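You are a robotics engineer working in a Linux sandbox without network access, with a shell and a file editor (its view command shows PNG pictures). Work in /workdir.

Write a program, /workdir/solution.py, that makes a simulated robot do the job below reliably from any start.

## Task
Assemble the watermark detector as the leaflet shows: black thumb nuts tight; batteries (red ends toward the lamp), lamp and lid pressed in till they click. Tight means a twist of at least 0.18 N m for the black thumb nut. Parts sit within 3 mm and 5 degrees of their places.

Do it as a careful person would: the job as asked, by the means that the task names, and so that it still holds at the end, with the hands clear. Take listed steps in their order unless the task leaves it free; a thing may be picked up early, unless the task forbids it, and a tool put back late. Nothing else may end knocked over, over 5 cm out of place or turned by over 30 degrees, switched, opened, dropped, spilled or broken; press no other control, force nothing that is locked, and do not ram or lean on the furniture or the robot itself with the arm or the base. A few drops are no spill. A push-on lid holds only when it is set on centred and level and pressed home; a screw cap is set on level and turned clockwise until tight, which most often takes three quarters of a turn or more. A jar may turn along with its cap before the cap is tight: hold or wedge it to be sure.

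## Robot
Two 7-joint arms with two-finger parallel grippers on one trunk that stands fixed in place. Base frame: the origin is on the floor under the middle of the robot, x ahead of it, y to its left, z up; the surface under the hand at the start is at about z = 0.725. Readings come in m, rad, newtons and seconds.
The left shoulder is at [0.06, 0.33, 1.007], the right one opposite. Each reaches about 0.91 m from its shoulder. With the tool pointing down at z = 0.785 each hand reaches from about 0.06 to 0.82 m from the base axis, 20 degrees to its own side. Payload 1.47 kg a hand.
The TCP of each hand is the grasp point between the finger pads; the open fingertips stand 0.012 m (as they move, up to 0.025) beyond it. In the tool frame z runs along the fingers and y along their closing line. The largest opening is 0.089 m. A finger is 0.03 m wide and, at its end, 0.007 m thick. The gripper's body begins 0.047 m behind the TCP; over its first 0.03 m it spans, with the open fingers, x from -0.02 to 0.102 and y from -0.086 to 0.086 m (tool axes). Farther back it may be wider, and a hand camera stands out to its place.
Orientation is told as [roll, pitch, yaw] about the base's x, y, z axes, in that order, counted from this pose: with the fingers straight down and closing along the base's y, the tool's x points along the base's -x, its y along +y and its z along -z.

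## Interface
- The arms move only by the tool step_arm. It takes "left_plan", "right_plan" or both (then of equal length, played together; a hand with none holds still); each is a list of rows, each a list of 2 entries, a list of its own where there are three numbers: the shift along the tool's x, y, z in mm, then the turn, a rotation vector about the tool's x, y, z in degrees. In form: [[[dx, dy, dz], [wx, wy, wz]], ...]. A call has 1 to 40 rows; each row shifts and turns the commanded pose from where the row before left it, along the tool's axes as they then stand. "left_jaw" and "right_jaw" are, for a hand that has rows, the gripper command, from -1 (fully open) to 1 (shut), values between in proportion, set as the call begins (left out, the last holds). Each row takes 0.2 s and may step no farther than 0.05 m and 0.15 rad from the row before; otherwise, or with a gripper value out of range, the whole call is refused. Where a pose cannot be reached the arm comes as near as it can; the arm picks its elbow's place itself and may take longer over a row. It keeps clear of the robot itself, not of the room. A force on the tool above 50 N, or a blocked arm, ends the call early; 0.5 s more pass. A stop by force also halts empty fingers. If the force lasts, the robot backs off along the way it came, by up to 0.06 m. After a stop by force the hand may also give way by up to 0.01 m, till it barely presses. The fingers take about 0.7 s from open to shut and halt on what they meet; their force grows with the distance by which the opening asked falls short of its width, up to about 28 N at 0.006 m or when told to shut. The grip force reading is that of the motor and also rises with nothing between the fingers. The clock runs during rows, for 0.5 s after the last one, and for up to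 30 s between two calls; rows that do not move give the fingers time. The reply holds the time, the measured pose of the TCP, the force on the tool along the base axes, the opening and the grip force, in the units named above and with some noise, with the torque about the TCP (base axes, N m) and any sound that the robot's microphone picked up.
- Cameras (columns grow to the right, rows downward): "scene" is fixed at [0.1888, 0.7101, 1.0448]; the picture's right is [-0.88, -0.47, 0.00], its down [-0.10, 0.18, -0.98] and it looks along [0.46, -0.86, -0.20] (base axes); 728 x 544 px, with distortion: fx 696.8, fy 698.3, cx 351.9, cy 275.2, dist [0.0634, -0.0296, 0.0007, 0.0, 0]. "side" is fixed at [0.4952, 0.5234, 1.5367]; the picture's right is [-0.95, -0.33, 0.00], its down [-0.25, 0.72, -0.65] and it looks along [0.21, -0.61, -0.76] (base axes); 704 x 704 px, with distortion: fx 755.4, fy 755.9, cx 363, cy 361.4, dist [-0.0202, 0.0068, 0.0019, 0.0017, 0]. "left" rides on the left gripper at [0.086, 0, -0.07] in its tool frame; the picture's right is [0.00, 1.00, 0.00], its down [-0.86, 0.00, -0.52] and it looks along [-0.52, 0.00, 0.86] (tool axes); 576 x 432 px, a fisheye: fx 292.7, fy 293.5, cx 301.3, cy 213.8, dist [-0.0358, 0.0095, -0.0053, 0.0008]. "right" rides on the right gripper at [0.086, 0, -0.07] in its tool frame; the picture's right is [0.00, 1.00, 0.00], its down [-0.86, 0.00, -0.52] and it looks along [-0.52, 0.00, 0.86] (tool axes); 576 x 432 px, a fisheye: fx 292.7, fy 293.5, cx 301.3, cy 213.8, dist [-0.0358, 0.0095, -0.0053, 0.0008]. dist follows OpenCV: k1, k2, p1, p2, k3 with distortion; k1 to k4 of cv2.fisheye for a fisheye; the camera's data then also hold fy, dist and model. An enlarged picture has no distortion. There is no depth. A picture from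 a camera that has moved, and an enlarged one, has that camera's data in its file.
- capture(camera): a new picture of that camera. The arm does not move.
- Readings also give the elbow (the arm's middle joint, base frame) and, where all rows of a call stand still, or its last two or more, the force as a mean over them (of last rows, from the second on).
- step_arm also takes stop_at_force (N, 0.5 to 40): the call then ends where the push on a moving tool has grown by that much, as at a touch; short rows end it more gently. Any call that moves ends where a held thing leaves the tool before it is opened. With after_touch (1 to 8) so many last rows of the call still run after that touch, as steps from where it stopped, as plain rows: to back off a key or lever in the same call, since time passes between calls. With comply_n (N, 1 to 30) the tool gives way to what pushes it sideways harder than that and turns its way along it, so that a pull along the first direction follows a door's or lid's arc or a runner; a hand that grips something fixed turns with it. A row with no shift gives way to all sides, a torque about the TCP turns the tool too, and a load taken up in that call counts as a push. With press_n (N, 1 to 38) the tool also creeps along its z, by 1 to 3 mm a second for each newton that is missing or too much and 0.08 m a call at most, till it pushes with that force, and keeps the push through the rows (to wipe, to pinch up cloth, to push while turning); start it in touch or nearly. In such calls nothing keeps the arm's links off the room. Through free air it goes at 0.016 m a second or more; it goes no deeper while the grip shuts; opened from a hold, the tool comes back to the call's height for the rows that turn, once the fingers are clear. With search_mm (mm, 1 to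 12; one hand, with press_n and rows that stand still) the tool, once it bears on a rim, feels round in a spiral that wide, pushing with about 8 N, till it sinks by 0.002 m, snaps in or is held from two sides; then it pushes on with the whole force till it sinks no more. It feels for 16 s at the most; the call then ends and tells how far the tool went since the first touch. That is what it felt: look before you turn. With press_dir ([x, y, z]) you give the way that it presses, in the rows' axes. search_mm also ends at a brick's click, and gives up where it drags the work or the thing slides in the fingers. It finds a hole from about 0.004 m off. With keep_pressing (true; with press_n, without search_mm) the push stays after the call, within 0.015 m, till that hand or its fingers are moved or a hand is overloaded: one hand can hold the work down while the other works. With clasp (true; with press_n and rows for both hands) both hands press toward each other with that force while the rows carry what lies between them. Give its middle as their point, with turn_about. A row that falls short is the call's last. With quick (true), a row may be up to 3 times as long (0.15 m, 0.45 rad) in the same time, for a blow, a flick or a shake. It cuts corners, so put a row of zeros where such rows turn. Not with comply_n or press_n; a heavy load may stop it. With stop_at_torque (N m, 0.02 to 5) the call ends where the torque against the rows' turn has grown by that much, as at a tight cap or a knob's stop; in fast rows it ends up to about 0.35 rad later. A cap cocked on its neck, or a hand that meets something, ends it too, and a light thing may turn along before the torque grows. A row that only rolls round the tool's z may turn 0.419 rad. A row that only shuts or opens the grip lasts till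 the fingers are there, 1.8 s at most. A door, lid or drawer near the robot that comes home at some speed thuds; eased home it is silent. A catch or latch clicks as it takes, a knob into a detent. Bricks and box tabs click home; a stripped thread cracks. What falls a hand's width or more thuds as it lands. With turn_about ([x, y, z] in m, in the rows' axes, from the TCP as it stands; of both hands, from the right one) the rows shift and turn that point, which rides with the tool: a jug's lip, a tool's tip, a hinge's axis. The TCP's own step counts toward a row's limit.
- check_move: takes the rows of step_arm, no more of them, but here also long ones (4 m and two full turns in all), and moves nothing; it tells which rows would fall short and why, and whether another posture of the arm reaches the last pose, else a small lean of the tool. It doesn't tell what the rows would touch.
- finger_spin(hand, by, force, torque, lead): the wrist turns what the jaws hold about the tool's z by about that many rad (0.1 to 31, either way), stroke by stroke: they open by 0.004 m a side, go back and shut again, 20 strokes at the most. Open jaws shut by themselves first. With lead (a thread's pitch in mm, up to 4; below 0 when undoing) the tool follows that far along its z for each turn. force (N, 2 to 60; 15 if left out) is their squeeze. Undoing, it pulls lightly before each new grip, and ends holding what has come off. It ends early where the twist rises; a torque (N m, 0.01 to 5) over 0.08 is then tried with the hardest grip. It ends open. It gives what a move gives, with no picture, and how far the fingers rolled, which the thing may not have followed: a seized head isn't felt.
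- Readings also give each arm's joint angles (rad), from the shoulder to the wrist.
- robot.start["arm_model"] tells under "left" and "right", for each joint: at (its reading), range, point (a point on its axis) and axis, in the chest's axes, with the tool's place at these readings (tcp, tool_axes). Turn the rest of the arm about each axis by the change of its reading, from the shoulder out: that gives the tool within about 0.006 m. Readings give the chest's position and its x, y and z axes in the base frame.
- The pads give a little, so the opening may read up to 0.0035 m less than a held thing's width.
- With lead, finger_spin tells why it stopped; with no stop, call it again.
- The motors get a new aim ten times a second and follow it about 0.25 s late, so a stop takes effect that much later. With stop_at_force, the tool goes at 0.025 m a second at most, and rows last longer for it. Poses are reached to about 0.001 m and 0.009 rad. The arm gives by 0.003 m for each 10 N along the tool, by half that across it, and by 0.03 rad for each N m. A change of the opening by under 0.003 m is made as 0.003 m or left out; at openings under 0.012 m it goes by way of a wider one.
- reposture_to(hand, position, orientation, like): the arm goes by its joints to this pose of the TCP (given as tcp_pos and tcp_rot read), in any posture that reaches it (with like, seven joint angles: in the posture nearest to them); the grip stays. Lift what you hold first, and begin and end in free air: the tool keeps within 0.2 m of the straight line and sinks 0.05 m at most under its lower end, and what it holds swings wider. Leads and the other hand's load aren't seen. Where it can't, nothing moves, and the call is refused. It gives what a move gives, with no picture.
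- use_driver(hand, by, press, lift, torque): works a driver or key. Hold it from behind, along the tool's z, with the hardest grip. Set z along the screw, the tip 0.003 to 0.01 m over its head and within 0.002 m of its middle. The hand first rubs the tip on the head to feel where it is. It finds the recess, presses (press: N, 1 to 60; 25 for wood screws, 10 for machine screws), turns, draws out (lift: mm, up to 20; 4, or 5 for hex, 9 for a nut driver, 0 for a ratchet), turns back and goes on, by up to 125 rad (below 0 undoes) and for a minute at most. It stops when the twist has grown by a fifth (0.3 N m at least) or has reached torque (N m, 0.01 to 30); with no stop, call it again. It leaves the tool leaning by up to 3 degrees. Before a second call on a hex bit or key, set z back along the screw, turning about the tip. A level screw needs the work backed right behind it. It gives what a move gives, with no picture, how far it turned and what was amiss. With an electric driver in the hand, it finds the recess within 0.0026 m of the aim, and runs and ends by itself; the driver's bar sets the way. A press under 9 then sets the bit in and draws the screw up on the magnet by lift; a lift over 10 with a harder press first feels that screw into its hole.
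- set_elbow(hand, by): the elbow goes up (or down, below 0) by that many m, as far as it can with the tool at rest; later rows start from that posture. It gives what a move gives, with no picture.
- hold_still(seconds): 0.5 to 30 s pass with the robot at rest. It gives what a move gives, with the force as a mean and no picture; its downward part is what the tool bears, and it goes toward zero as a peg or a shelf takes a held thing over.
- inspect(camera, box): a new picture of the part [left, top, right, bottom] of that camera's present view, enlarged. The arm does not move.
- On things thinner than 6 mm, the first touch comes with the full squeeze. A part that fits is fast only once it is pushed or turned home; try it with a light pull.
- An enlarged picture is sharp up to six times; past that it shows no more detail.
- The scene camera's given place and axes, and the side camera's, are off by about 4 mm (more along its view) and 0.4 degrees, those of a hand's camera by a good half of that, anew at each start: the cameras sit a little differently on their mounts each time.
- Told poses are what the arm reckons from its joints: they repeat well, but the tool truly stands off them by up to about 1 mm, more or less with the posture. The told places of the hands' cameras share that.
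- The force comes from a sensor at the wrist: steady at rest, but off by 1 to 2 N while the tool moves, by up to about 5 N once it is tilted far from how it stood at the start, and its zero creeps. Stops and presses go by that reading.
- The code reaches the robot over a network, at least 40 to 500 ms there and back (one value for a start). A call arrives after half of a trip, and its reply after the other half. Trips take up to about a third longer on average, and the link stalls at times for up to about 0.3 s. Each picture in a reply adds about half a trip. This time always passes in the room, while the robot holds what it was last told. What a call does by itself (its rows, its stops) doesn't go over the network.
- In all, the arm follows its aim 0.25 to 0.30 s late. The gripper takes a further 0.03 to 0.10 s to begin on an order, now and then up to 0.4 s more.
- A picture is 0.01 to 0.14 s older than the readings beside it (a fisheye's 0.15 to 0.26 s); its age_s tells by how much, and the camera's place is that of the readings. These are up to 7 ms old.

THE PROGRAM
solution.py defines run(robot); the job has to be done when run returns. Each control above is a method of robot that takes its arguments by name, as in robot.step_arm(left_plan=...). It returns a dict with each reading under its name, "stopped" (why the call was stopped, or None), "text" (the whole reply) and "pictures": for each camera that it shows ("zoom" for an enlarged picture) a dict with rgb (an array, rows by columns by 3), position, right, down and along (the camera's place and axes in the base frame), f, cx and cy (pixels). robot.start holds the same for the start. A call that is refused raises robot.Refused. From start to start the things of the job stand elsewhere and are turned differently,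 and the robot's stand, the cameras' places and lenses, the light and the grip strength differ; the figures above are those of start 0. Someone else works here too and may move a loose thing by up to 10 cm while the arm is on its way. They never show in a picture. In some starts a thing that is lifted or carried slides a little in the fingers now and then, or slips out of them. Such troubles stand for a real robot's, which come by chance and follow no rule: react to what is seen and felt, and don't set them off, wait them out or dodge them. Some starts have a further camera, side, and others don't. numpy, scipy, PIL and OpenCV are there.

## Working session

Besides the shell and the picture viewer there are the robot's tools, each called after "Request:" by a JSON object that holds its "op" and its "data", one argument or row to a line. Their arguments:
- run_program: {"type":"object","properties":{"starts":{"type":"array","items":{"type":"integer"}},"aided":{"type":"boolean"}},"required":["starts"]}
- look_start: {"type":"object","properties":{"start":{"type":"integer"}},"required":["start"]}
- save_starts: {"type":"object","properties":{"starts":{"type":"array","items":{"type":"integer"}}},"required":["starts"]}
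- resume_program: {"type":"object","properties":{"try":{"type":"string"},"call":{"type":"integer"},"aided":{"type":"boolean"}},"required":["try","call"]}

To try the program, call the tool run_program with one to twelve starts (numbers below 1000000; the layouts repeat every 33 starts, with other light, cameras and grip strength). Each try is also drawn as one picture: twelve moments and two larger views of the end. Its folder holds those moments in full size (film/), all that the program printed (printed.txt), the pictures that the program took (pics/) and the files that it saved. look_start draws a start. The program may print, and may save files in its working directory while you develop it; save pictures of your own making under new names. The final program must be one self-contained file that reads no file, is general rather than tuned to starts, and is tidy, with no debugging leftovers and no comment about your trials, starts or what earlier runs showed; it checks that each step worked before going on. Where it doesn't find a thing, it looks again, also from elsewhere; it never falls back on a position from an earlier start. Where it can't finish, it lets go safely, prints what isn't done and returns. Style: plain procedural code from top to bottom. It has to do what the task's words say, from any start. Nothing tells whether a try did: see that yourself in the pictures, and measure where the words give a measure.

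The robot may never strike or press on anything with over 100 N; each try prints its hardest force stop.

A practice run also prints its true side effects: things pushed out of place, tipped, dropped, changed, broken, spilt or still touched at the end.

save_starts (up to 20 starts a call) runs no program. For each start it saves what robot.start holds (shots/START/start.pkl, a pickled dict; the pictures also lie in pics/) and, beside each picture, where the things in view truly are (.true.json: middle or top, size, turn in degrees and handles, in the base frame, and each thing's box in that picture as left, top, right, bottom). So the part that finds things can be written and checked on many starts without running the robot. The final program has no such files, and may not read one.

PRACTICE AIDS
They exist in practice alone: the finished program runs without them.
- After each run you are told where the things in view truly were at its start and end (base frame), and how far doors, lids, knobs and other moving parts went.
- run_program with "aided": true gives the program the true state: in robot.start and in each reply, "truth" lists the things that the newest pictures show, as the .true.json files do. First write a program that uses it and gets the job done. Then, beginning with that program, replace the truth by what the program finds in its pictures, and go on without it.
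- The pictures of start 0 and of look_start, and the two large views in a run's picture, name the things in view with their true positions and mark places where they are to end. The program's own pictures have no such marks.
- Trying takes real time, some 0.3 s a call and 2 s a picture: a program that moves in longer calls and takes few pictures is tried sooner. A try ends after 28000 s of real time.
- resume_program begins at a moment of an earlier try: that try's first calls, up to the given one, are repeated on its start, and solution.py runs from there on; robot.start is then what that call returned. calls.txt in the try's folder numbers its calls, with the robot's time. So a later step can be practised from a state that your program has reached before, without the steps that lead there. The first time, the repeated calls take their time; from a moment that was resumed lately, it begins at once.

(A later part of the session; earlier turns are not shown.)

```bash
cd /workdir && cat src/g_job.py
```

```text
# ---------------------------------------------------------------- handling

NUDGES = [(0, 0)] * 2 + [(r * np.cos(k * 1.05), r * np.sin(k * 1.05)) for r in (0.8, 1.6) for k in (0, 3, 1, 4, 2, 5)]
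ROLL, PITCH, NUT_GAP, OVER_NUT = 2.5, 1 * MM, 36 * MM, 21.8 * MM
ATTEMPTS = 10
TIGHT = 0.235  # N m: the twist asked for, with a margin


def forget(part):
    world.last_seen = part.pose[:3, 3]
    world.loose = [other for other in world.loose if other is not part]


def sight(hand, part):
    """Brings the part's pose up to date from close by."""
    thing, before, others = part.thing, part.pose, assembly(world.placed)
    view = look(hand, before[:3, 3], norm(thing.half) + 15 * MM)
    T, score = judge(thing, before, view, (10, 10, 0.2, 0.3, 0.3, 10), others)
    anew, better = recognise(thing, before[:2, 3], view)
    if better > score + 0.05:
        T, score = judge(thing, anew, view, (3, 3, 0.2, 0.3, 0.3, 3), others)
    if score < FAINT:
        forget(part)
        raise Trouble(f"the {thing.name} is not where it was")
    part.pose = T = min((T @ turn for turn in symmetries(thing)), key=lambda other: norm(other - before))
    moved = untwist(inv(before) @ T)
    if norm(moved[:3]) > 12 * MM or norm(moved[3:]) > 16 * DEG or abs(T[2, 3] - before[2, 3]) > 2.5 * MM:
        raise Trouble(f"the {thing.name} lies otherwise than it seemed")


def close_on(hand, target, width, spare, name):
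    """Comes down on the thing, feeling its way, and grips it."""
    glide(hand, straight(world.aim[hand], shifted(target, UP * 0.03), 0.02), width + spare)
    if move(hand, shifted(target, UP * MM), 0.005, stop_at_force=6, settle=1):
        raise Trouble(f"the fingers met something on the way down to the {name}")
    home_in(hand, target, 0.7 * MM, 3)
    play(hand, [], 0.0, settle=1)
    if abs(opening(hand) - width) > 2.5 * MM:
        raise Trouble(f"the fingers did not close on the {name}")


def let_go(hand, gap):
    play(hand, [], gap, settle=2)
    world.held = None
    rise(hand, 0.04)


def pick(way):
    hand, part = way.hand, way.part
    use(hand)
    travel(hand, shifted(part.pose @ way.grip, UP * 0.05), min(way.width + 30 * MM, WIDE_OPEN))
    sight(hand, part)
    close_on(hand, part.pose @ way.grip, way.width, 12 * MM, part.thing.name)
    off = untwist(inv(tool(hand)) @ part.pose @ way.grip)
    way.held, world.held = twist(off * [1, 0, 1, 0, 1, 0]) @ inv(way.grip), way
    glide(hand, straight(world.aim[hand], shifted(world.aim[hand], UP * 0.02), 0.005))


def set_down(way, goal):
    hand = way.hand
    use(hand)
    travel(hand, shifted(goal @ inv(way.held), UP * 0.025))
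    if not lower(hand, 0.035, 4, 0.003):
        raise Trouble(f"the {way.part.thing.name} did not come to rest on the table")
    way.part.pose = shifted(goal, ((tool(hand) @ way.held)[:3, 3] - goal[:3, 3]) * [1, 1, 0])
    let_go(hand, way.width + 12 * MM)


def put_aside(way):
    """Sets the held part down on a free spot of the table, lying as it lay before."""
    part = way.part
    resting = on_table(part.thing, shifted(part.pose, -part.pose[:3, 3]))
    goals = np.array([pose(np.r_[spot, 0], yaw) @ resting
                      for spot in free_spots(part) for yaw in np.arange(0, 360, 30) * DEG])
    tools = goals @ inv(way.held)
    room = clearance(tools, way.width + 12 * MM, surroundings(part) + assembly(world.placed))
    costs = effort(tools)[HANDS.index(way.hand)] + crowding(room, 2 * MM) + np.arange(len(goals)) * 0.002
    set_down(way, goals[costs.argmin()])


def slide_base(way):
    """Draws the base over the table to its new place."""
    hand, others = way.hand, assembly(world.placed)[1:]
    use(hand)
    travel(hand, shifted(world.base @ way.grip, UP * 0.07), WIDE_OPEN)
    fit_base(look(hand, apply(world.base, UP * PLATE * MM), 0.11), others)
    start = world.base
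    close_on(hand, start @ way.grip, way.width, 10 * MM, BASE.name)
    stopped = play(hand, [between(start, way.goal, share) @ way.grip for share in np.arange(1, 37) / 36], settle=2)
    T = tool(hand) @ inv(way.grip)
    world.base = pose((T[0, 3], T[1, 3], TABLE), heading(T))
    world.covered |= maximum_filter(footprint(assembly(0)), 11)
    let_go(hand, way.width + 10 * MM)
    rise(hand, 0.03, WIDE_OPEN)
    fit_base(look(hand, apply(world.base, UP * PLATE * MM), 0.11), assembly(world.placed)[1:])
    if stopped:
        raise Trouble("the base did not slide freely")


def fetch(number):
    """Gets the part for this step into a hand that can seat it."""
    thing = STEPS[number].thing
    for _ in range(4):
        find([BASE])
        if not any(part.thing is thing for part in world.loose):
            find([thing])
        way = choose(number)
        if way is None:
            way = better_place(number)
            if way is None:
                break
            slide_base(way)
            continue
        calibrate(way.hand)
        pick(way)
        if way.goal is None:
            return way
        set_down(way, way.goal)
    raise Trouble(f"no hand can take the {thing.name} to its place")


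def measure(number, way):
    """Sees the held part and the base in one picture; the part may have slid in the fingers."""
    hand, thing = way.hand, way.part.thing
    T, axes = tool(hand) @ way.held, tool(hand)[:3, :3]
    seat = (world.base @ way.seat)[:3, 3]
    view = look(hand, (T[:3, 3] + seat) / 2, 0.065)
    fit_base(view, assembly(number)[1:] + [(thing.solids, T)])
    T, score = judge(thing, T, view, (2, 1, 0.3, 0.5, 1, 0.5), assembly(number), axes=axes)
    slid, better = max((judge(thing, shifted(T, axes @ [dx, 0, dz] * MM), view, (4, 1, 4, 0.5, 6, 0.5),
                              assembly(number), axes=axes) for dx, dz in ((0, 0), (0, 4), (0, 8), (-4, 2), (4, 2))),
                       key=lambda f: f[1])
    if max(score, better) > 0.05:
        way.held = inv(tool(hand)) @ (slid if better > 1.12 * score else T)


def insert(number, way):
    """Lowers the held part into its seat, and tries a little to the side where it catches on the rim."""
    hand, step = way.hand, STEPS[number]

    def above(height, nudge=(0, 0)):
        return shifted(world.base @ way.seat @ inv(way.held), np.r_[nudge, height] * MM)

    travel(hand, above(step.rim + 30))
    measure(number, way)
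    glide(hand, straight(world.aim[hand], above(step.rim + 10), 0.01))
    measure(number, way)
    for nudge in NUDGES:
        move(hand, above(step.rim + 3), 0.004, settle=2, stop_at_force=10)
        if opening(hand) < way.width - 3 * MM:
            break
        measure(number, way)
        home_in(hand, above(step.rim + 2.5, nudge))
        lower(hand, (step.rim - step.rest + 5) * MM)
        if tool(hand)[2, 3] < above(step.rest + 2)[2, 3]:
            let_go(hand, letting_go(way.width))
            world.loose = [part for part in world.loose if part is not way.part]
            world.placed += 1
            return
        glide(hand, straight(world.aim[hand], at_height(world.aim[hand], above(step.rim + 3)[2, 3]), 0.004))
    raise Trouble(f"the {step.thing.name} does not go into its seat")


def seat_height(number):
    """Looks at the part that was put in, and gives how far above its seat it is. If it is not there, it counts as
    loose again, unless it is a nut that has been turned on its thread."""
    step = STEPS[number]
    point = (world.base @ seat_of(step))[:3, 3]
    hand = max(HANDS, key=lambda h: len(viewpoints(h, point, 0.19)) + 12 * (h == world.active))
    use(hand)
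    targets = viewpoints(hand, point, 0.19)
    nearest = np.abs(roll_of(hand, targets) - last_joint(hand)).argmin()
    askew = []
    for turn in (0, 8, 16):
        travel(hand, targets[(nearest + turn) % len(targets)], WIDE_OPEN)
        view = look(hand, point, 0.075)
        fit_base(view, assembly(world.placed)[1:])
        seat = world.base @ seat_of(step)
        others = [body for k, body in enumerate(assembly(world.placed)) if k != number + 1]
        T, score = max((judge(step.thing, shifted(seat, UP * dz * MM), view, (0.3, 0.3, 3, 2, 2, 1), others)
                        for dz in np.arange(0, step.rest + 3.1, 3)), key=lambda f: f[1])
        height = T[2, 3] - seat[2, 3]
        if score > SURE and height < (step.rest + 2.5) * MM and T[2, 2] > np.cos((5 + step.rest) * DEG):
            return height
        askew += [judge(step.thing, shifted(seat, UP * dz * MM), view, (4, 4, 4, 10, 10, 6), others)
                  for dz in np.linspace(0, step.rim, 4)]
    if number not in world.fastened:
        T, score = max(askew, key=lambda f: f[1])
        world.placed, world.last_seen = number, point
        if score > FAINT:
            world.loose.append(SimpleNamespace(thing=step.thing, pose=T))
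    raise Trouble(f"the {step.thing.name} does not sit in its place")


def clicked():
    return any("snap" in line or "click" in line for line in world.heard)


def press(number):
    """Presses the part home with the closed fingertips until it clicks."""
    step = STEPS[number]
    top = np.array(step.seat) * MM + UP * step.thing.half[2]
    grips = np.array([tips_at(top, yaw * DEG, tilt, 0.0, 0.5 * MM) for yaw in range(0, 360, 90) for tilt in TILTS[:5]])
    tools = world.base @ grips
    costs = effort(tools) + 3 * lean_cost(tools) + crowding(clearance(grips, 0.0, built(number)), 1.5 * MM)
    way = cheapest(costs + 0.05 * norm(tools - tool(world.active), axis=(1, 2)), SimpleNamespace(target=tools))
    if way is None:
        raise Trouble(f"no hand can press on the {step.thing.name}")
    calibrate(way.hand)
    use(way.hand)
    travel(way.hand, shifted(way.target, UP * 0.02), 0.0)
    for force in (20, 33):
        if not clicked():
            home_in(way.hand, shifted(way.target, UP * (step.rest + 3) * MM), 0.7 * MM, 3)
            lower(way.hand, (step.rest + 6 + 0.5 * force) * MM, force, 0.001)
            glide(way.hand, straight(world.aim[way.hand], shifted(way.target, UP * 0.012), 0.005))
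    if not clicked() and seat_height(number) > 0.7 * MM:
        raise Trouble(f"the {step.thing.name} has not clicked home")


def turn(hand, by, row=0.41, **options):
    """Rolls the tool about its axis; going forward it sinks with the thread."""
    count = int(abs(by) / row) + 1
    whole = np.array([0, 0, max(by, 0) / (2 * np.pi) * PITCH, 0, 0, by])
    return play(hand, [world.aim[hand] @ twist(whole * (i + 1) / count) for i in range(count)], **options)


def twist_felt(hand):
    return world.reading[hand + "_torque"][2]


def see_posts(hand):
    fit_base(look(hand, apply(world.base, np.array([POCKET - 20, 0, PLATE]) * MM), 0.085), assembly(world.placed)[1:])


def stroke(hand, angle, gently):
    """Turns the gripped nut till the angle or the wrist's range is used up, the fingers begin to slide down it, or it
    is tight. The hand bears on it, so that the base stays put. Gives the angle turned and whether it is tight."""
    first, level, tight = last_joint(hand), tool(hand)[2, 3], False
    last = min(first + angle, ROLL)
    move(hand, shifted(world.aim[hand], -UP * (3 if gently else 1) * MM), settle=2)
    while not tight and last_joint(hand) < last - 0.2 and tool(hand)[2, 3] > level - 1.5 * MM:
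        by, row = (min(last - last_joint(hand), 0.6), 0.101) if gently else (last - last_joint(hand), 0.41)
        stopped = turn(hand, by, row, settle=2, stop_at_torque=float(np.clip(TIGHT - twist_felt(hand), 0.1, 0.3)))
        if stopped and "torque" not in world.reading["stopped"]:
            raise Trouble(f"the turning was stopped ({world.reading['stopped']})")
        tight = stopped or twist_felt(hand) > TIGHT - 0.02
        if not tight and twist_felt(hand) > 0.08:
            see_posts(hand)
    move(hand, at_height(world.aim[hand], tool(hand)[2, 3]))
    return last_joint(hand) - first, tight


def screw(number, height, turns, gently):
    """Turns the nut down its post, stroke by stroke. Gives the angle turned and whether it ended tight."""
    def over_nut(hand, angle):
        left = max(height - angle / (2 * np.pi) * PITCH, 0)
        return rolled(hand, (world.base @ seat_of(STEPS[number]))[:3, 3] + UP * (left + OVER_NUT), -UP, -ROLL)

    way = cheapest(np.diag(effort(np.array([over_nut(hand, 0) for hand in HANDS])))[:, None], SimpleNamespace())
    if way is None:
        raise Trouble("no hand can turn the nut")
    hand, turned = way.hand, 0.0
    calibrate(hand)
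    use(hand)
    travel(hand, shifted(over_nut(hand, 0), UP * 0.04), 0.06)
    see_posts(hand)
    close_on(hand, over_nut(hand, 0), 2 * NUT.half[0], 10 * MM, NUT.name)
    world.fastened.add(number)
    for _ in range(12):
        angle, tight = stroke(hand, turns * 2 * np.pi - turned, gently)
        turned += angle
        if tight or turned > turns * 2 * np.pi - 0.5:
            break
        play(hand, [], NUT_GAP, settle=1)
        turn(hand, -ROLL - last_joint(hand))
        move(hand, at_height(world.aim[hand], over_nut(hand, turned)[2, 3]), settle=1)
        play(hand, [], 0.0, settle=1)
    let_go(hand, NUT_GAP)
    return turned, tight


def run_down(number):
    """Runs the nut down its post till it is nearly on the frame."""
    for _ in range(3):
        height = seat_height(number)
        if height < 2.2 * MM:
            return
        screw(number, height, min(height / PITCH - 1, 5), False)
    raise Trouble("the nut does not run down its post")


def tighten(numbers):
    """Tightens the nuts by turns, so that the frame stays level, until neither gives any more."""
    for round_ in range(8):
        turned, tight = screw(numbers[round_ % 2], 1.5 * MM * (round_ < 2), 4, True)
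        if not tight:
            raise Trouble("the nut does not get tight")
        if round_ >= 2 and turned < 0.25:
            return
    raise Trouble("the nuts keep giving way")


def carry_out(number):
    step = STEPS[number]
    if world.placed <= number:
        way = fetch(number)
        world.heard = []
        insert(number, way)
    find([BASE])
    if step.thing is NUT:
        run_down(number)
        if STEPS[number - 1].thing is NUT:
            tighten((number, number - 1))
    elif not (step.clicks and clicked()):
        seat_height(number)
        if step.clicks:
            press(number)


def recover():
    """Frees the hand after trouble: a part that it still holds is set down, one that it has lost is looked for."""
    way, hand = world.held, world.held.hand if world.held else world.active
    world.aim = {side: tool(side) for side in HANDS}
    if way and opening(hand) < 2 * MM:
        way.part.pose, world.held = tool(hand), None
        forget(way.part)
    if world.held is None:
        play(hand, [], opening(hand) + 8 * MM, settle=2)
    rise(hand, max(TRAVEL - tool(hand)[2, 3], 0))
    if world.held:
        find([BASE])
        put_aside(way)


def persist(work, *arguments):
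    """Tries the work again after each trouble, up to a limit; tells whether it got done."""
    for attempt in range(ATTEMPTS):
        try:
            if attempt:
                recover()
            work(*arguments)
            return True
        except Trouble as trouble:
            print("Trouble:", trouble)
    return False


def prepare():
    """Finds the base and the parts, and draws the base to where the hands can work on it."""
    for place in OVERVIEW:
        look_for(*place, 0.38)
    find([BASE])
    try:
        find(missing())
    except Trouble as trouble:
        print("So far", trouble)
    for _ in range(2):
        way = better_place(0)
        if way:
            calibrate(way.hand)
            slide_base(way)


def clear_hands():
    for hand in HANDS:
        park(hand)


def run(robot):
    begin(robot)
    done = 0
    if persist(prepare):
        while done < len(STEPS) and persist(carry_out, done):
            done += 1
    if done < len(STEPS):
        print("Not done:", ", ".join(step.thing.name for step in STEPS[done:]))
        persist(recover)
    else:
        print("The detector is assembled.")
    persist(clear_hands)
```

```bash
cd /workdir && cat src/c_vision.py
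```

```text
# ---------------------------------------------------------------- seeing

def camera_of(picture):
    T = pose(picture["position"])
    T[:3, :3] = Rotation.from_matrix(np.stack([picture[k] for k in ("right", "down", "along")], 1)).as_matrix()
    return T


def make_view(picture, tool, gap, mount, usual_tint=None):
    """A picture with its corrected camera pose, its colours counted from the table's, and the fingers in it."""
    told = camera_of(picture)
    rgb = picture["rgb"].astype(np.float32)
    level = np.log(cv2.GaussianBlur(rgb, (0, 0), 0.9) + 8)
    tint = np.stack([level[..., 0] - level[..., 1], level[..., 2] - level[..., 1], level[..., 1]], -1)
    few = tint[::4, ::4].reshape(-1, 3)
    table = np.array([-0.15, -0.14, 4.8], np.float32) if usual_tint is None else usual_tint.copy()
    for leeway in (0.16, 0.08, 0.05) if usual_tint is None else (0.06,):
        green = few[(norm(few[:, :2] - table[:2], axis=1) < leeway) & (few[:, 2] > 3.6)]
        if len(green) > 0.08 * len(few):
            table = np.median(green, 0)
    return SimpleNamespace(lens=picture, told=told, camera=told @ mount, rgb=rgb, tint=tint - table, table=table,
                           tool=tool, hand=(gripper(gap), tool))


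def pixels(view, points):
    lens = view.lens
    p = apply(inv(view.camera), points)
    x, y, z = p[..., 0], p[..., 1], p[..., 2]
    if lens.get("model") == "fisheye":
        r = np.maximum(np.hypot(x, y), 1e-9)
        t, k = np.minimum(np.arctan2(r, z), 1.5), lens["dist"]
        scale = np.where(t < 1.0, t * (1 + k[0] * t ** 2 + k[1] * t ** 4 + k[2] * t ** 6 + k[3] * t ** 8), 9) / r
    else:
        scale = 1 / np.maximum(z, 1e-3)
    return np.stack([lens["f"] * x * scale + lens["cx"], lens.get("fy", lens["f"]) * y * scale + lens["cy"]], -1)


def in_picture(view, uv, margin=4):
    height, width = view.rgb.shape[:2]
    return (uv.min(-1) > margin) & (uv[..., 0] < width - margin) & (uv[..., 1] < height - margin)


def sample(image, uv):
    flat = uv.astype(np.float32).reshape(len(uv), -1, 2)
    values = cv2.remap(image, flat[..., 0], flat[..., 1], cv2.INTER_LINEAR, borderMode=cv2.BORDER_REPLICATE)
    return values.reshape(uv.shape[:-1] + image.shape[2:])


def likeness(tint, colour):
    c = COLOUR_TABLE[colour]
    hue = ((tint[..., 0] - c[..., 0]) ** 2 + (tint[..., 1] - c[..., 1]) ** 2) / c[..., 3] ** 2
    return np.exp(-0.5 * (hue + ((tint[..., 2] - c[..., 2]) / c[..., 4]) ** 2))


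def cast(bodies, eye, targets):
    """What the rays from eye to the targets meet first: distance, running number of the solid, and colour."""
    rays = unit(targets - eye)
    depth, owner = np.full(len(rays), np.inf), np.full(len(rays), -1)
    colours = []
    for solids, T in bodies:
        start, d = apply(inv(T), eye), rays @ T[:3, :3]
        d[np.abs(d) < 1e-9] = 1e-9
        for s in solids:
            o = start - s.centre
            t1, t2 = (-s.half - o) / d, (s.half - o) / d
            near, far = np.minimum(t1, t2).max(1), np.maximum(t1, t2).min(1)
            if s.axis is not None:
                k = [(s.axis + 1) % 3, (s.axis + 2) % 3]
                a, b = (d[:, k] ** 2).sum(1), d[:, k] @ o[k]
                square = b * b - a * (o[k] @ o[k] - s.half[k[0]] ** 2)
                root = np.sqrt(np.maximum(square, 0))
                near = np.maximum(near, (-b - root) / a)
                far = np.where(square > 0, np.minimum(far, (-b + root) / a), -1)
            hit = (near < far) & (near > 0) & (near < depth)
            depth[hit], owner[hit] = near[hit], len(colours)
            colours.append(s.colour)
    return depth, owner, np.array(colours + [COLOUR_INDEX["table"]])[owner]


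def outline(thing, T, view, others, most=10000):
    """The thing's edge points that this view should show, with the colours on either side of them."""
    K = thing.edges[::1 + len(thing.edges) // most]
    eye = view.camera[:3, 3]
    place, bevel, side, own = apply(T, K[:, :3]), K[:, 12:13], K[:, 13], K[:, 14]
    along, first, second = (K[:, i:i + 3] @ T[:3, :3].T for i in (3, 6, 9))
    to_eye = unit(eye - place)
    a, b = (first * to_eye).sum(1), (second * to_eye).sum(1)
    out = unit(np.cross(along, to_eye))
    out *= np.where(side != 0, side, np.sign((out * (first + second)).sum(1)))[:, None]
    rim = (a * b < 0) | (side != 0)
    crease = (a > 0.2) & (b > 0.2) & thing.creases & (own == 0)
    place = place + bevel * np.where(rim[:, None], out, (first + second) / np.sqrt(2))
    step = 0.4 * MM + 0.42 * bevel * (side == 0)[:, None]
    keep = (rim | crease) & (np.abs((along * to_eye).sum(1)) < 0.93) & in_picture(view, pixels(view, place), 8)
    place, along, out, own, step, crease = (x[keep] for x in (place, along, out, own, step, crease))
    n = len(place)
    depth, owner, colour = cast([(thing.solids, T)] + others, eye, np.r_[place - 0.3 * MM * out, place + step * out])
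    open_side = depth[n:] > norm(place - eye, axis=1) - 6 * MM
    keep = (owner[:n] == own) & open_side & ((colour[:n] != colour[n:]) | crease)
    keep &= colour[n:] != COLOUR_INDEX["finger"]
    return SimpleNamespace(place=place[keep], along=along[keep], out=out[keep], inner=colour[:n][keep],
                           outer=colour[n:][keep], count=int(keep.sum()))


def find_edges(view, seen, reach):
    """Looks across each expected edge for the real one: pixel, direction in px^-1 m, offset, whether it was found."""
    uv = pixels(view, seen.place)
    along = pixels(view, seen.place + seen.along * MM) - uv
    across = unit(along)[:, ::-1] * [-1, 1]
    scale = ((pixels(view, seen.place + seen.out * MM) - uv) * across).sum(1) / MM
    across, scale = across * np.sign(scale)[:, None], np.maximum(np.abs(scale), 100)
    pixel = 1 / np.median(scale)
    blur, reach = max(0.16 * MM, 0.8 * pixel), max(reach, 2 * pixel)
    step = blur / 1.6
    count = int(reach / step) + 5
    offsets = np.arange(-count, count + 1) * step
    spread = np.linspace(-1, 1, 5) * max(1, 1.5 * pixel / MM)
    grid = (uv[:, None, None] + (across * scale[:, None])[:, None, None] * offsets[None, :, None, None]
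            + along[:, None, None] * spread[None, None, :, None])
    profile = sample(view.rgb, grid).mean(2)
    slope = gaussian_filter1d(profile, 1.6, axis=1, order=1) * 5 / (profile.mean(1, keepdims=True) + 12)
    change = np.stack([2 * (slope[..., 0] - slope[..., 1]), 2 * (slope[..., 2] - slope[..., 1]), slope.mean(-1)], -1)
    inner, outer = COLOUR_TABLE[seen.inner], COLOUR_TABLE[seen.outer]
    expected = (outer[:, :3] - inner[:, :3]) * [2, 2, 1]
    sure = (norm(expected, axis=1) > 0.6) & (np.maximum(inner[:, 4], outer[:, 4]) < 1)
    strength = norm(change, axis=2)
    strength[sure[:, None] & ((change * expected[:, None]).sum(2) < 0)] = 0
    merit = np.sqrt(strength) * np.exp(-0.5 * (offsets / reach) ** 2)
    merit[(strength < np.roll(strength, 1, 1)) | (strength < np.roll(strength, -1, 1))] = 0
    merit[:, :4] = merit[:, -4:] = 0
    rows, k = np.arange(len(uv)), np.clip(merit.argmax(1), 1, 2 * count - 1)
    before, peak, after = strength[rows, k - 1], strength[rows, k], strength[rows, k + 1]
    offset = offsets[k] + step * np.clip(0.5 * (before - after) / np.minimum(before - 2 * peak + after, -1e-6), -1, 1)
    found = (merit[rows, k] > 0) & (peak > np.clip(0.15 * norm(expected, axis=1), 0.06, 0.2))
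    return uv + across * (scale * offset)[:, None], across / scale[:, None], offset, found, pixel


def fit(thing, guess, view, others, leeway, reaches=(3, 1.6, 0.9, 0.6), axes=np.eye(3)):
    """Draws the model onto the picture's edges. leeway is how far it may go from the guess, along and about
    the axes, in mm and degrees. Gives the pose and the share of its edges that the picture bears out."""
    stiffness = np.diag(1 / (np.array(leeway) * np.repeat([MM, DEG], 3)) ** 2)
    frame = np.eye(4)
    frame[:3, :3], frame[:3, 3] = axes, guess[:3, 3]
    local = inv(frame) @ guess
    x, share = np.zeros(6), 0.0
    for reach in reaches:
        T = frame @ twist(x) @ local
        seen = outline(thing, T, view, others + [view.hand])
        if seen.count < 10:
            return guess, 0.0
        target, across, _, found, pixel = find_edges(view, seen, reach * MM)
        points = apply(inv(T), seen.place)
        misses = [((pixels(view, apply(frame @ twist(x + dx) @ local, points)) - target) * across).sum(1)
                  for dx in np.r_[np.zeros((1, 6)), np.eye(6) * 1e-4]]
        miss, slope = misses[0], (np.array(misses[1:]) - misses[0]).T / 1e-4
        dx = np.zeros(6)
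        for width in (1, 0.5, 0.3, 0.2, 0.2):
            scatter = max(width * reach * MM, 0.4 * pixel)
            weight = found / (1 + ((miss + slope @ dx) / scatter) ** 2) ** 2 / max(0.3 * MM, 0.7 * pixel) ** 2
            dx = -np.linalg.solve(slope.T @ (slope * weight[:, None]) + stiffness,
                                  slope.T @ (weight * miss) + stiffness @ x)
        x = x + dx
        share = np.mean(found & (np.abs(miss + slope @ dx) < max(0.35 * MM, 0.8 * pixel)))
    return frame @ twist(x) @ local, share


def colour_match(thing, T, view, others):
    """How well the picture's colours agree with the thing standing there, from 0 to 1."""
    eye, radius = view.camera[:3, 3], norm(thing.half)
    grid = np.stack(np.meshgrid(*[np.linspace(-radius, radius, 44)] * 2), -1).reshape(-1, 2)
    points = T[:3, 3] + grid @ view.camera[:3, :2].T
    _, owner, colour = cast([(thing.solids, T)] + others + [view.hand], eye, points)
    uv = pixels(view, points)
    mine = (owner >= 0) & (owner < len(thing.solids)) & in_picture(view, uv) & (colour != COLOUR_INDEX["open"])
    if mine.sum() < 8:
        return 0.0
    match = np.minimum(3 * likeness(sample(view.tint, uv[mine]), colour[mine]), 1)
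    if thing is BLOCK:
        match[cast(others, eye, points[mine])[1] >= 0] = 1
    score = np.mean(match) * np.mean([match[colour[mine] == c].mean() for c in set(colour[mine])]) ** 0.5
    if thing.marks:
        spots = pixels(view, apply(T, np.array([place for place, _ in thing.marks]) * MM))
        hue = sample(view.tint, spots)[:, :2]
        wanted = COLOUR_TABLE[[COLOUR_INDEX[colour] for _, colour in thing.marks], :2]
        score *= 0.8 + 0.2 * np.tanh(4 * ((hue - hue.mean(0)) * (wanted - wanted.mean(0))).mean())
    return score


def top_view(view, z, low, high, step):
    """The picture laid onto the level plane at z: colours, and where it shows that plane at all."""
    x, y = np.meshgrid(np.arange(low[0], high[0], step), np.arange(low[1], high[1], step), indexing="ij")
    points = np.stack([x, y, np.full_like(x, z)], -1)
    uv = pixels(view, points)
    coarse = points[::3, ::3]
    hidden = cast([view.hand], view.camera[:3, 3], coarse.reshape(-1, 3))[1].reshape(coarse.shape[:2]) >= 0
    hidden = np.kron(maximum_filter(hidden, 3), np.ones((3, 3), bool))[:x.shape[0], :x.shape[1]]
    return sample(view.tint, uv), in_picture(view, uv) & ~hidden


def blobs(thing, view, low, high, most):
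    """The likeliest places for the thing: patches of its size and colour with the table round them."""
    step = 2.5 * MM
    tint, shown = top_view(view, TABLE + 15 * MM, low, high, step)
    table = likeness(tint, COLOUR_INDEX["table"]) * shown
    tint = tint - cv2.blur(tint * table[..., None], (51, 51)) / (cv2.blur(table, (51, 51))[..., None] + 0.02)
    like = np.max([likeness(tint, COLOUR_INDEX[colour]) for colour in thing.cues], 0) * shown
    size = int(1.7 * np.sqrt(np.sort(thing.half)[1:].prod()) / step) | 1
    span = int(2 * thing.half.max() / step) | 1
    inner, outer = (span + 4, span + 4), (span + 20, span + 20)
    ring = [(cv2.boxFilter(x, -1, outer, normalize=False) - cv2.boxFilter(x, -1, inner, normalize=False))
            / (np.prod(outer) - np.prod(inner)) for x in (like, table)]
    score = (cv2.blur(like, (size, size)) - ring[0]) * (0.15 + ring[1]) ** 2
    peaks = np.argwhere((score == maximum_filter(score, size + 2)) & (score > max(0.02, 0.2 * score.max())))
    peaks = peaks[np.argsort(-score[tuple(peaks.T)])[:most]]
    return np.array(low) + peaks * step


def scan(thing, resting, xy, view, radius):
    """Tries the resting pose at all headings and places round xy; gives the best few."""
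    size = norm(thing.half)
    step = max(MM, size / 55)
    z = resting[2, 3] + 0.5 * half_height(thing, resting)
    slack, margin = int(radius / step), int(1.5 * size / step) + 4
    low = np.array(xy) - (slack + margin) * step
    tint, shown = top_view(view, z, low, low + (2 * (slack + margin) + 0.5) * step, step)
    smooth = cv2.GaussianBlur(tint * np.float32([2, 2, 0.8]), (0, 0), 0.9)
    gx, gy = np.gradient(smooth, axis=0), np.gradient(smooth, axis=1)
    edges = np.array([norm(gx * np.cos(a) + gy * np.sin(a), axis=2) for a in np.arange(8) * np.pi / 8])
    edges = np.maximum(edges - 0.7 * np.roll(edges, 4, 0), 0)
    faint = 0.01 + 0.05 * norm(COLOUR_TABLE[thing.solids[0].colour, :3] * [2, 2, 0.8])
    edges = (edges / (edges + faint) * shown).astype(np.float32)
    likes = {s.colour: np.float32(0.5) * likeness(tint, s.colour) * shown for s in thing.solids}
    eye, width = view.camera[:3, 3], 2 * slack + 1
    period = max(thing.period, DEG) if resting[2, 2] > 0.99 else 2 * np.pi
    tries = []
    for yaw in np.arange(0, period - 1e-6, min(2.5 * step / size, 7.5 * DEG)):
        T = pose((xy[0], xy[1], 0), yaw) @ resting
        seen = outline(thing, T, view, [], most=700)
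        if seen.count < 8:
            continue
        edge, beside, inside = ((eye + (p - eye) * ((z - eye[2]) / (p[:, 2:] - eye[2])))[:, :2] for p in (
            seen.place, seen.place + seen.along * MM, seen.place - seen.out * 1.5 * MM))
        ways = np.round(np.arctan2(*(beside - edge).T[::-1]) / (np.pi / 8) + 4).astype(int) % 8
        edge, inside = (np.clip(np.round((p - low) / step).astype(int) - slack, 0, 2 * margin) for p in (edge, inside))
        score = np.zeros((width, width), np.float32)
        for way, (i, j), (k, m), colour in zip(ways, edge, inside, seen.inner):
            score += edges[way, i:i + width, j:j + width]
            score += likes[colour][k:k + width, m:m + width]
        best = np.unravel_index(score.argmax(), score.shape)
        tries.append((score.max() / seen.count, yaw, shifted(T, np.r_[(np.array(best) - slack) * step, 0])))
    chosen = []
    for score, yaw, T in sorted(tries, key=lambda t: -t[0]):
        apart = all(abs(wrap((yaw - other) * 2 * np.pi / period)) * period / (2 * np.pi) > 0.5 for other, _ in chosen)
        if apart and len(chosen) < 2 and score > 0.85 * max(t[0] for t in tries):
            chosen.append((yaw, T))
    return [T for _, T in chosen]


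def judge(thing, guess, view, leeway=(10, 10, 3, 0.3, 0.3, 10), others=(), axes=np.eye(3)):
    """Fits the thing; gives its pose and a score from 0 to 1 for its edges and colours."""
    others = list(others)
    if thing is FILTER and guess[2, 2] > 0.9 and guess[2, 3] < TABLE + 36 * MM:
        others.append((FILTER_HOLDER, guess))
    T, share = fit(thing, guess, view, others, leeway, axes=axes)
    whole = outline(thing, T, view, others + [view.hand]).count / (1 + outline(
        thing, T, SimpleNamespace(**{**vars(view), "camera": facing(view.camera, T[:3, 3])}), others).count)
    return T, share * colour_match(thing, T, view, others) * min(1.0, 0.3 + whole)


def facing(camera, point):
    """The camera turned on the spot so as to look at the point."""
    T = camera.copy()
    T[:3, :3] = Rotation.align_vectors([point - camera[:3, 3]], [camera[:3, 2]])[0].as_matrix() @ camera[:3, :3]
    return T
```

```bash
cd /workdir && cat src/d_motion.py src/f_find.py
```

```text
# ---------------------------------------------------------------- moving

world = SimpleNamespace()
FINGERS_DOWN = np.diag([-1.0, 1.0, -1.0, 1.0])
SHOULDER = {"left": np.array([0.06, 0.33, 1.007]), "right": np.array([0.06, -0.33, 1.007])}
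UPPER_ARM, FOREARM, WRIST_OFFSET, WRIST_TO_TCP = 0.2977, 0.3512, 0.076, 0.247
WIDE_OPEN = 0.089
TRAVEL = TABLE + 0.15
STILL = [[0.0, 0.0, 0.0], [0.0, 0.0, 0.0]]
MAP_LOW, MAP_HIGH, MAP_STEP = np.array([0.25, -0.8]), np.array([1.1, 0.65]), 5 * MM
LEAFLET_TOP, LEAFLET_LEAN = TABLE + 0.28, 0.36
HULL = np.array([(x, y * s, z) for s in (-1, 1) for x, y, z in (
    (-15, 55, 20), (15, 55, 20), (0, 20, 25), (0, 90, -50), (-27, 52, -47), (27, 52, -47), (112, 22, -62),
    (112, 22, -104), (70, 22, -62), (-56, 20, -80), (-48, 52, -140), (48, 52, -140))]) * MM


def tool(hand):
    roll, pitch, yaw = world.reading[hand + "_tcp_rot"]
    return pose(world.reading[hand + "_tcp_pos"], yaw, pitch, roll) @ FINGERS_DOWN


def opening(hand):
    return world.reading[hand + "_finger_gap"]


def last_joint(hand):
    """The wrist's roll, counted the way that tightens a nut."""
    return world.reading[hand + "_joint angles"][6] * (1 if hand == "right" else -1)


def wrist(hand, position, z):
    """With the elbow up: the arm's stretch as a share of its length, the tool's x where the last joint is in the
    middle of its range, and the cosine between forearm and tool."""
    flange = position - WRIST_TO_TCP * z - SHOULDER[hand]
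    forearm = unit(flange)
    for _ in range(3):
        ahead = unit(forearm - dot(forearm, z) * z)
        line = flange - WRIST_OFFSET * ahead
        length = norm(line, axis=-1, keepdims=True)
        bend = 0.22 + np.arccos(np.clip((length ** 2 + FOREARM ** 2 - UPPER_ARM ** 2) / (2 * length * FOREARM), -1, 1))
        forearm = unit(line) * np.cos(bend) - unit(UP - dot(UP, unit(line)) * unit(line)) * np.sin(bend)
    return length[..., 0] / (UPPER_ARM + FOREARM), ahead, dot(forearm, z)[..., 0]


def roll_of(hand, T):
    ahead = wrist(hand, T[..., :3, 3], T[..., :3, 2])[1]
    return np.arctan2(-dot(ahead, T[..., :3, 1]), dot(ahead, T[..., :3, 0]))[..., 0]


def rolled(hand, position, z, roll):
    """The tool pose at this place, pointing along z, with the last joint rolled so far."""
    ahead = wrist(hand, np.array(position), z)[1]
    x = ahead * np.cos(roll) + np.cross(z, ahead) * np.sin(roll)
    T = np.eye(4)
    T[:3] = np.stack([x, np.cross(z, x), z, position], 1)
    return T


def leaflet_room(tools):
    """How far the hand stays in front of the leaflets at these tool poses."""
    points = HULL @ tools[..., :3, :3].swapaxes(-1, -2) + tools[..., None, :3, 3]
    column = np.clip(((points[..., 1] - MAP_LOW[1]) / MAP_STEP).astype(int), 0, len(world.leaflets) - 1)
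    room = world.leaflets[column] + LEAFLET_LEAN * (points[..., 2] - TABLE) - points[..., 0]
    return np.maximum(room, points[..., 2] - LEAFLET_TOP).min(-1)


def crowding(room, least):
    return np.where(room > least, np.exp(-np.maximum(room - least, 0) / (1.5 * least)), np.inf)


def strain(hand, T):
    """What it costs the arm to hold these tool poses: 0 at ease, infinite out of reach."""
    stretch, ahead, in_line = wrist(hand, T[..., :3, 3], T[..., :3, 2])
    roll = np.arccos(np.clip(dot(ahead, T[..., :3, 0])[..., 0], -1, 1))
    out = T[..., :3, 3] - WRIST_TO_TCP * T[..., :3, 2] - SHOULDER[hand]
    across = np.arctan2(-out[..., 1] * np.sign(SHOULDER[hand][1]), out[..., 0])
    cost = np.maximum(stretch - 0.93, 0) * 25 + np.maximum(roll - 2.4, 0) * 3 + np.maximum(across - 0.6, 0) * 3
    return np.where((stretch < 0.985) & (roll < 2.85) & (in_line < 0.93) & (across < 0.9), cost, np.inf)


def straight(start, end, step, turn=0.1):
    """Poses at even steps from start to end."""
    by = untwist(inv(start) @ end)
    count = int(max(norm(by[:3]) / step, norm(by[3:]) / turn)) + 1
    return [start @ twist(by * (i + 1) / count) for i in range(count)]


def swing(hand, start, end, step):
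    """Poses from start to end that turn the way round which the last joint allows."""
    first, last = last_joint(hand) + wrap(roll_of(hand, start) - last_joint(hand)), roll_of(hand, end)
    tilt = norm(end[:3, 2] - start[:3, 2])
    count = int(max(norm(end[:3, 3] - start[:3, 3]) / step, abs(last - first) / 0.12, tilt / 0.08)) + 1
    path = []
    for share in np.arange(1, count + 1) / count:
        between = start + (end - start) * share
        T = rolled(hand, between[:3, 3], unit(between[:3, 2]), first + (last - first) * share)
        path += straight(path[-1] if path else start, T, 0.048, 0.145)
    return path


def play(hand, path, gap=None, settle=0, **options):
    """Runs the hand along the poses; gap is the opening asked of the fingers. Tells whether it was stopped."""
    poses = [world.aim[hand]] + list(path)
    steps = [untwist(inv(a) @ b) for a, b in zip(poses, poses[1:])]
    rows = [[(s[:3] / MM).tolist(), (s[3:] / DEG).tolist()] for s in steps] + [STILL] * settle
    if gap is not None:
        options[hand + "_jaw"] = float(np.clip(1 - 2 * gap / WIDE_OPEN, -1, 1))
    for first in range(0, len(rows), 40):
        try:
            world.reading = world.robot.step_arm(**{hand + "_plan": rows[first:first + 40]}, **options)
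        except world.robot.Refused as refusal:
            raise Trouble(f"a move was refused ({refusal})")
        world.heard += [line for line in world.reading["text"].splitlines() if line.startswith("heard")]
        if world.reading["stopped"]:
            world.aim[hand] = tool(hand)
            return True
    world.aim[hand] = poses[-1]
    return False


def move(hand, target, step=0.03, **options):
    return play(hand, straight(world.aim[hand], target, step), **options)


def glide(hand, path, gap=None):
    """Runs through free air, where nothing should stop the hand, and comes to rest."""
    if play(hand, path, gap, settle=2):
        raise Trouble(f"the {hand} hand was stopped on its way ({world.reading['stopped']})")
    if norm(world.aim[hand][:3, 3] - tool(hand)[:3, 3]) > 2 * MM:
        world.aim[hand] = tool(hand)


def rise(hand, height, gap=None):
    glide(hand, straight(world.aim[hand], shifted(world.aim[hand], UP * height), 0.012), gap)


def route(hand, target, step=0.04):
    """Up, across and down to the target; drawn back toward the robot where a leaflet is in the way."""
    start = world.aim[hand]
    near = untwist(inv(start) @ target)
    if norm(near[:2]) < 0.015 and norm(near[3:]) < 0.2:
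        return straight(start, target, step / 2)
    first, last = (at_height(T, max(T[2, 3], TRAVEL)) for T in (start, target))
    for back in (0, 0.06, 0.12, 0.2):
        a, b = (shifted(T, (-np.clip(T[0, 3] - 0.5, 0, back), 0, 0)) for T in (first, last))
        across = swing(hand, a, b, step)
        if leaflet_room(np.array(across)).min() > 15 * MM:
            break
    if back:
        across = straight(first, a, step) + across + straight(b, last, step)
    return straight(start, first, step) + across + straight(last, target, step / 2)


def wound_up(hand):
    """The shoulder's first and third joints may turn against each other till one is at its end."""
    return np.abs(world.reading[hand + "_joint angles"])[[0, 2]].max() > 2.6


def unwind(hand):
    place = SHOULDER[hand] * [1, 0.85, 1] + [0.46, 0, 0]
    glide(hand, route(hand, rolled(hand, place, -UP, np.clip(last_joint(hand), -2, 2))))
    try:
        world.reading = world.robot.set_elbow(hand=hand, by=0.2)
        like = np.array(world.reading[hand + "_joint angles"]) * [0, 0, 0, 1, 0, 1, 1]
        world.reading = world.robot.reposture_to(hand=hand, position=world.reading[hand + "_tcp_pos"],
                                                 orientation=world.reading[hand + "_tcp_rot"], like=like.tolist())
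    except world.robot.Refused as refusal:
        print(f"The {hand} arm stays as it is: {refusal}")
    world.aim[hand] = tool(hand)


def travel(hand, target, gap=None):
    for last in (False, False, True):
        glide(hand, route(hand, target), gap)
        off = untwist(inv(tool(hand)) @ target)
        if wound_up(hand) and not last:
            unwind(hand)
        elif norm(off[:3]) < 4 * MM and norm(off[3:]) < 3 * DEG:
            return
        world.aim[hand] = tool(hand)
    raise Trouble(f"the {hand} hand did not get where it was sent")


def park(hand):
    place = np.array([0.36, 0.44 * np.sign(SHOULDER[hand][1]), TABLE + 0.27])
    if norm(world.aim[hand][:3, 3] - place) > 0.02:
        glide(hand, route(hand, rolled(hand, place, -UP, np.clip(last_joint(hand), -2, 2))))


def use(hand):
    park("right" if hand == "left" else "left")
    world.active = hand


def home_in(hand, target, within=0.3 * MM, tries=6):
    """The joints stick and slip by about a millimetre: nudges the aim till the measured pose is on target."""
    for _ in range(tries):
        now = tool(hand)
        shift = target[:3, 3] - now[:3, 3]
        turn = Rotation.from_matrix(target[:3, :3] @ now[:3, :3].T).as_rotvec()
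        if norm(shift[:2]) < within and abs(shift[2]) < 0.7 * MM and norm(turn) < 0.4 * DEG:
            return
        aim = shifted(world.aim[hand], shift * (1.0 if norm(shift) > 1.5 * MM else 0.7))
        aim[:3, :3] = Rotation.from_rotvec(0.8 * turn).as_matrix() @ aim[:3, :3]
        if move(hand, aim, 0.005, settle=1, stop_at_force=12):
            return


def lower(hand, by, force=5, step=0.002):
    """Goes straight down till it meets something; tells whether it did."""
    return move(hand, shifted(world.aim[hand], -UP * by), step, stop_at_force=force, settle=1)


def look(hand, point=None, radius=None):
    """A view from the hand's camera: all of it, or enlarged round the point."""
    if point is None:
        picture = world.robot.capture(camera=hand)["pictures"][hand]
    else:
        camera = tool(hand) @ world.camera_in_tool[hand] @ world.mount[hand]
        lens = world.lens[hand]
        height, width = lens["rgb"].shape[:2]
        middle = pixels(SimpleNamespace(lens=lens, camera=camera), point)
        half = int(np.clip(lens["f"] * np.arctan2(radius, norm(point - camera[:3, 3])), 48, 170))
        u, v = (int(np.clip(m, half, size - half)) for m, size in zip(middle, (width, height)))
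        picture = world.robot.inspect(camera=hand, box=[u - half, v - half, u + half, v + half])["pictures"]["zoom"]
    return make_view(picture, tool(hand), opening(hand), world.mount[hand], world.tint[hand])


def viewpoint(hand, point, distance, roll, tilt):
    """The tool pose, tilted away from the shoulder, from which the camera looks straight at the point."""
    z = unit((point - SHOULDER[hand]) * [1, 1, 0]) * np.sin(tilt) - UP * np.cos(tilt)
    T = rolled(hand, point - 0.1 * z, z, roll)
    return shifted(T, point - apply(T @ world.camera_in_tool[hand], UP * distance))


def viewpoints(hand, point, distance):
    """The poses from which the hand can look at the point, in the order of their roll."""
    for tilt in np.array([0, 12, 24]) * DEG:
        poses = np.array([viewpoint(hand, point, distance, roll, tilt) for roll in np.arange(-2.6, 2.61, 0.2)])
        poses = poses[(strain(hand, poses) < 1.2) & (leaflet_room(poses) > 0.02) & (poses[:, 2, 3] > TABLE + 0.11)]
        if len(poses) > 14:
            break
    return poses


# ---------------------------------------------------------------- finding

OVERVIEW = [("left", 0.46, 0.2), ("left", 0.66, 0.16), ("right", 0.66, -0.22), ("right", 0.46, -0.26)]
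CLOSER_LOOKS = [("right", 0.45, -0.42), ("right", 0.7, -0.42), ("right", 0.7, -0.18), ("right", 0.45, -0.12),
                ("left", 0.45, 0.08), ("left", 0.7, 0.06), ("left", 0.72, 0.3), ("left", 0.45, 0.3)]
SURE, FAINT = 0.45, 0.3


def begin(robot):
    world.robot, world.reading, world.heard = robot, robot.start, []
    world.aim = {hand: tool(hand) for hand in HANDS}
    world.lens = {hand: robot.start["pictures"][hand] for hand in HANDS}
    world.camera_in_tool = {hand: inv(tool(hand)) @ camera_of(world.lens[hand]) for hand in HANDS}
    world.mount = {hand: np.eye(4) for hand in HANDS}
    world.base, world.held, world.active, world.placed, world.calibrated = None, None, HANDS[0], 0, []
    world.seatings, world.stands, world.loose, world.tint, world.last_seen = {}, [], [], {}, None
    world.fastened = set()
    world.bare, world.paper, world.covered = np.zeros((3, *np.round((MAP_HIGH - MAP_LOW) / MAP_STEP).astype(int)), bool)
    for hand in HANDS:
        view = make_view(world.lens[hand], tool(hand), opening(hand), np.eye(4))
        world.tint[hand] = view.table
        note_table(view)


def note_table(view):
    """Adds the view to the map of the bare table; the leaflets stand where that ends at white paper."""
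    tint, shown = top_view(view, TABLE, MAP_LOW, MAP_HIGH - MAP_STEP / 2, MAP_STEP)
    world.bare |= binary_opening(shown & (likeness(tint, COLOUR_INDEX["table"]) > 0.3))
    world.paper |= shown & (likeness(tint, COLOUR_INDEX["white"]) > 0.3)
    patches = label(binary_opening(world.bare | binary_erosion(world.covered, iterations=2), iterations=2))[0]
    table = patches == np.bincount(patches.ravel(), patches.ravel() > 0).argmax()
    ends = grey_closing(np.where(table.any(0), len(table) - table[::-1].argmax(0), 0), 7)
    papery = np.array([world.paper[end:end + 14, j].sum() > 2 and end > 0 for j, end in enumerate(ends)])
    papery = binary_opening(grey_closing(papery, 15), np.ones(15))
    world.leaflets = minimum_filter1d(np.where(papery, MAP_LOW[0] + (ends - 1) * MAP_STEP, 9.0), 7)


def missing():
    """The things still needed whose place is not known."""
    things = [BASE] * (world.base is None) + [step.thing for step in STEPS[world.placed:]]
    for part in world.loose:
        things.pop(next(k for k, thing in enumerate(things) if thing is part.thing))
    return things


def is_among(thing, things):
    return any(thing is other for other in things)


def recognise(thing, xy, view):
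    """The best fit of the thing, lying in any of its ways, near xy: its pose and score."""
    doubt, leeway = 0.015 * norm(view.camera[:3, 3] - np.r_[xy, TABLE]), (10, 10, 1.5, 0.3, 0.3, 10)
    best, found = -np.inf, (None, 0.0)
    for resting in RESTINGS[thing.name]:
        for guess in scan(thing, resting, xy, view, 12 * MM + 0.3 * thing.half.max()):
            T, score = judge(thing, guess, view, leeway)
            if 0.2 < score < 0.6:
                T, score = max([(T, score)] + [judge(thing, shifted(guess, np.array([x, y, 0]) * MM), view, leeway)
                                               for x, y in product((-2, 2), repeat=2)], key=lambda f: f[1])
            merit = score - 0.05 * ((T[2, 3] - resting[2, 3]) / doubt) ** 2
            merit -= 0.1 * (resting is not RESTINGS[thing.name][0])
            if merit > best:
                best, found = merit, (pose((T[0, 3], T[1, 3], 0), heading(T @ inv(resting))) @ resting, score)
    return found


def remember(thing, T):
    bodies = [(thing.solids, T)]
    if thing is BASE:
        world.base = T
    else:
        world.loose.append(SimpleNamespace(thing=thing, pose=T))
    if thing.name in STANDS and np.allclose(T[2], RESTINGS[thing.name][0][2]):
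        bodies.append((STANDS[thing.name], T))
        world.stands.append(bodies[-1])
    world.covered |= maximum_filter(footprint(bodies), 11 if thing is BASE else 7)


def look_for(hand, x, y, height, tilt=31 * DEG):
    """Looks down on this part of the table for whatever is missing; each likely patch gets an enlarged picture."""
    use(hand)
    target = viewpoint(hand, np.array([x, y, TABLE]), height, 0.0, tilt)
    while (strain(hand, target) > 1 or leaflet_room(target) < 0.02) and target[0, 3] > 0.35:
        target = shifted(target, (-0.02, 0, 0))
    travel(hand, target, None if world.held and world.held.hand == hand else WIDE_OPEN)
    view = look(hand)
    low, high = np.maximum(np.array([x, y]) - height, MAP_LOW), np.minimum(np.array([x, y]) + height, MAP_HIGH)
    for thing in {thing.name: thing for thing in missing()}.values():
        for xy in blobs(thing, view, low, high, 4):
            taken = [part.pose[:2, 3] for part in world.loose]
            taken += [] if world.base is None else [T[:2, 3] for _, T in assembly(world.placed)[1:]]
            if not is_among(thing, missing()) or any(norm(xy - other) < 15 * MM for other in taken):
                continue
            T, score = recognise(thing, xy, look(hand, np.r_[xy, TABLE + 15 * MM], norm(thing.half) + 25 * MM))
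            if score > SURE and all(norm(T[:2, 3] - other) > 13 * MM for other in taken):
                remember(thing, T)
    note_table(view)


def find(things):
    """Looks where something was last seen, then all over the table, until these things are found."""
    places = [place + (0.38,) for place in OVERVIEW] + [place + (0.28, 10 * DEG) for place in CLOSER_LOOKS]
    if world.last_seen is not None:
        x, y = world.last_seen[:2]
        places.sort(key=lambda place: (place[3] < 0.3, np.hypot(place[1] - x, place[2] - y)))
        hand = "left" if y > 0 else "right"
        places = [(hand, x + 0.02, y, 0.28), (hand, x, y, 0.28, 0.0)] + places
    for place in places:
        if any(is_among(thing, missing()) for thing in things):
            look_for(*place)
    lacking = [thing.name for thing in things if is_among(thing, missing())]
    if lacking:
        raise Trouble("found no " + " and no ".join(lacking))


def fit_base(view, others):
    """Brings the base's pose up to date from a view of it."""
    guess = pose((world.base[0, 3], world.base[1, 3], TABLE), heading(world.base))
    T, share = fit(BASE, guess, view, others, (3, 3, 0.4, 0.03, 0.03, 2))
    if share < 0.6:
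        T, share = max((T, share), fit(BASE, guess, view, others, (10, 10, 0.4, 0.03, 0.03, 6), (9, 6, 3, 1.6, 0.9, 0.6)),
                       key=lambda f: f[1])
    if share < 0.35:
        world.last_seen, world.base = world.base[:3, 3], None
        raise Trouble("the base is not where it was")
    world.base = T


def calibrate(hand):
    """Finds how the camera truly sits on the hand, from views of the base from several sides."""
    middle = apply(world.base, UP * PLATE * MM)
    targets = viewpoints(hand, middle, 0.24)
    if len(targets) < 8 or hand in world.calibrated:
        return
    use(hand)
    sights = []
    for target in targets[np.linspace(0, len(targets) - 1, 4).astype(int)][::1 if last_joint(hand) < 0 else -1]:
        travel(hand, target, WIDE_OPEN)
        view = look(hand, middle, 0.11)
        T, share = fit(BASE, world.base, view, assembly(world.placed)[1:], (10, 10, 10, 3, 3, 3),
                       (6, 3, 1.6, 0.9, 0.6, 0.6))
        if share > 0.5:
            sights.append((view.told, inv(view.camera) @ T))
    if len(sights) < 4:
        world.last_seen, world.base = middle, None
        raise Trouble("the base is not where it was")

    def misses(x):
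        base, scale = pose((x[6], x[7], TABLE), x[8]), np.repeat([0.4 * MM, 0.003], 3)
        rows = [untwist(inv(base) @ told @ twist(x[:6]) @ seen) / scale for told, seen in sights]
        return np.concatenate(rows + [x[:6] / np.repeat([4 * MM, 0.005], 3)])

    x = least_squares(misses, np.r_[np.zeros(6), world.base[:2, 3], heading(world.base)], loss="soft_l1", x_scale=MM).x
    world.mount[hand], world.base = twist(x[:6]), pose((x[6], x[7], TABLE), x[8])
    world.calibrated.append(hand)
```

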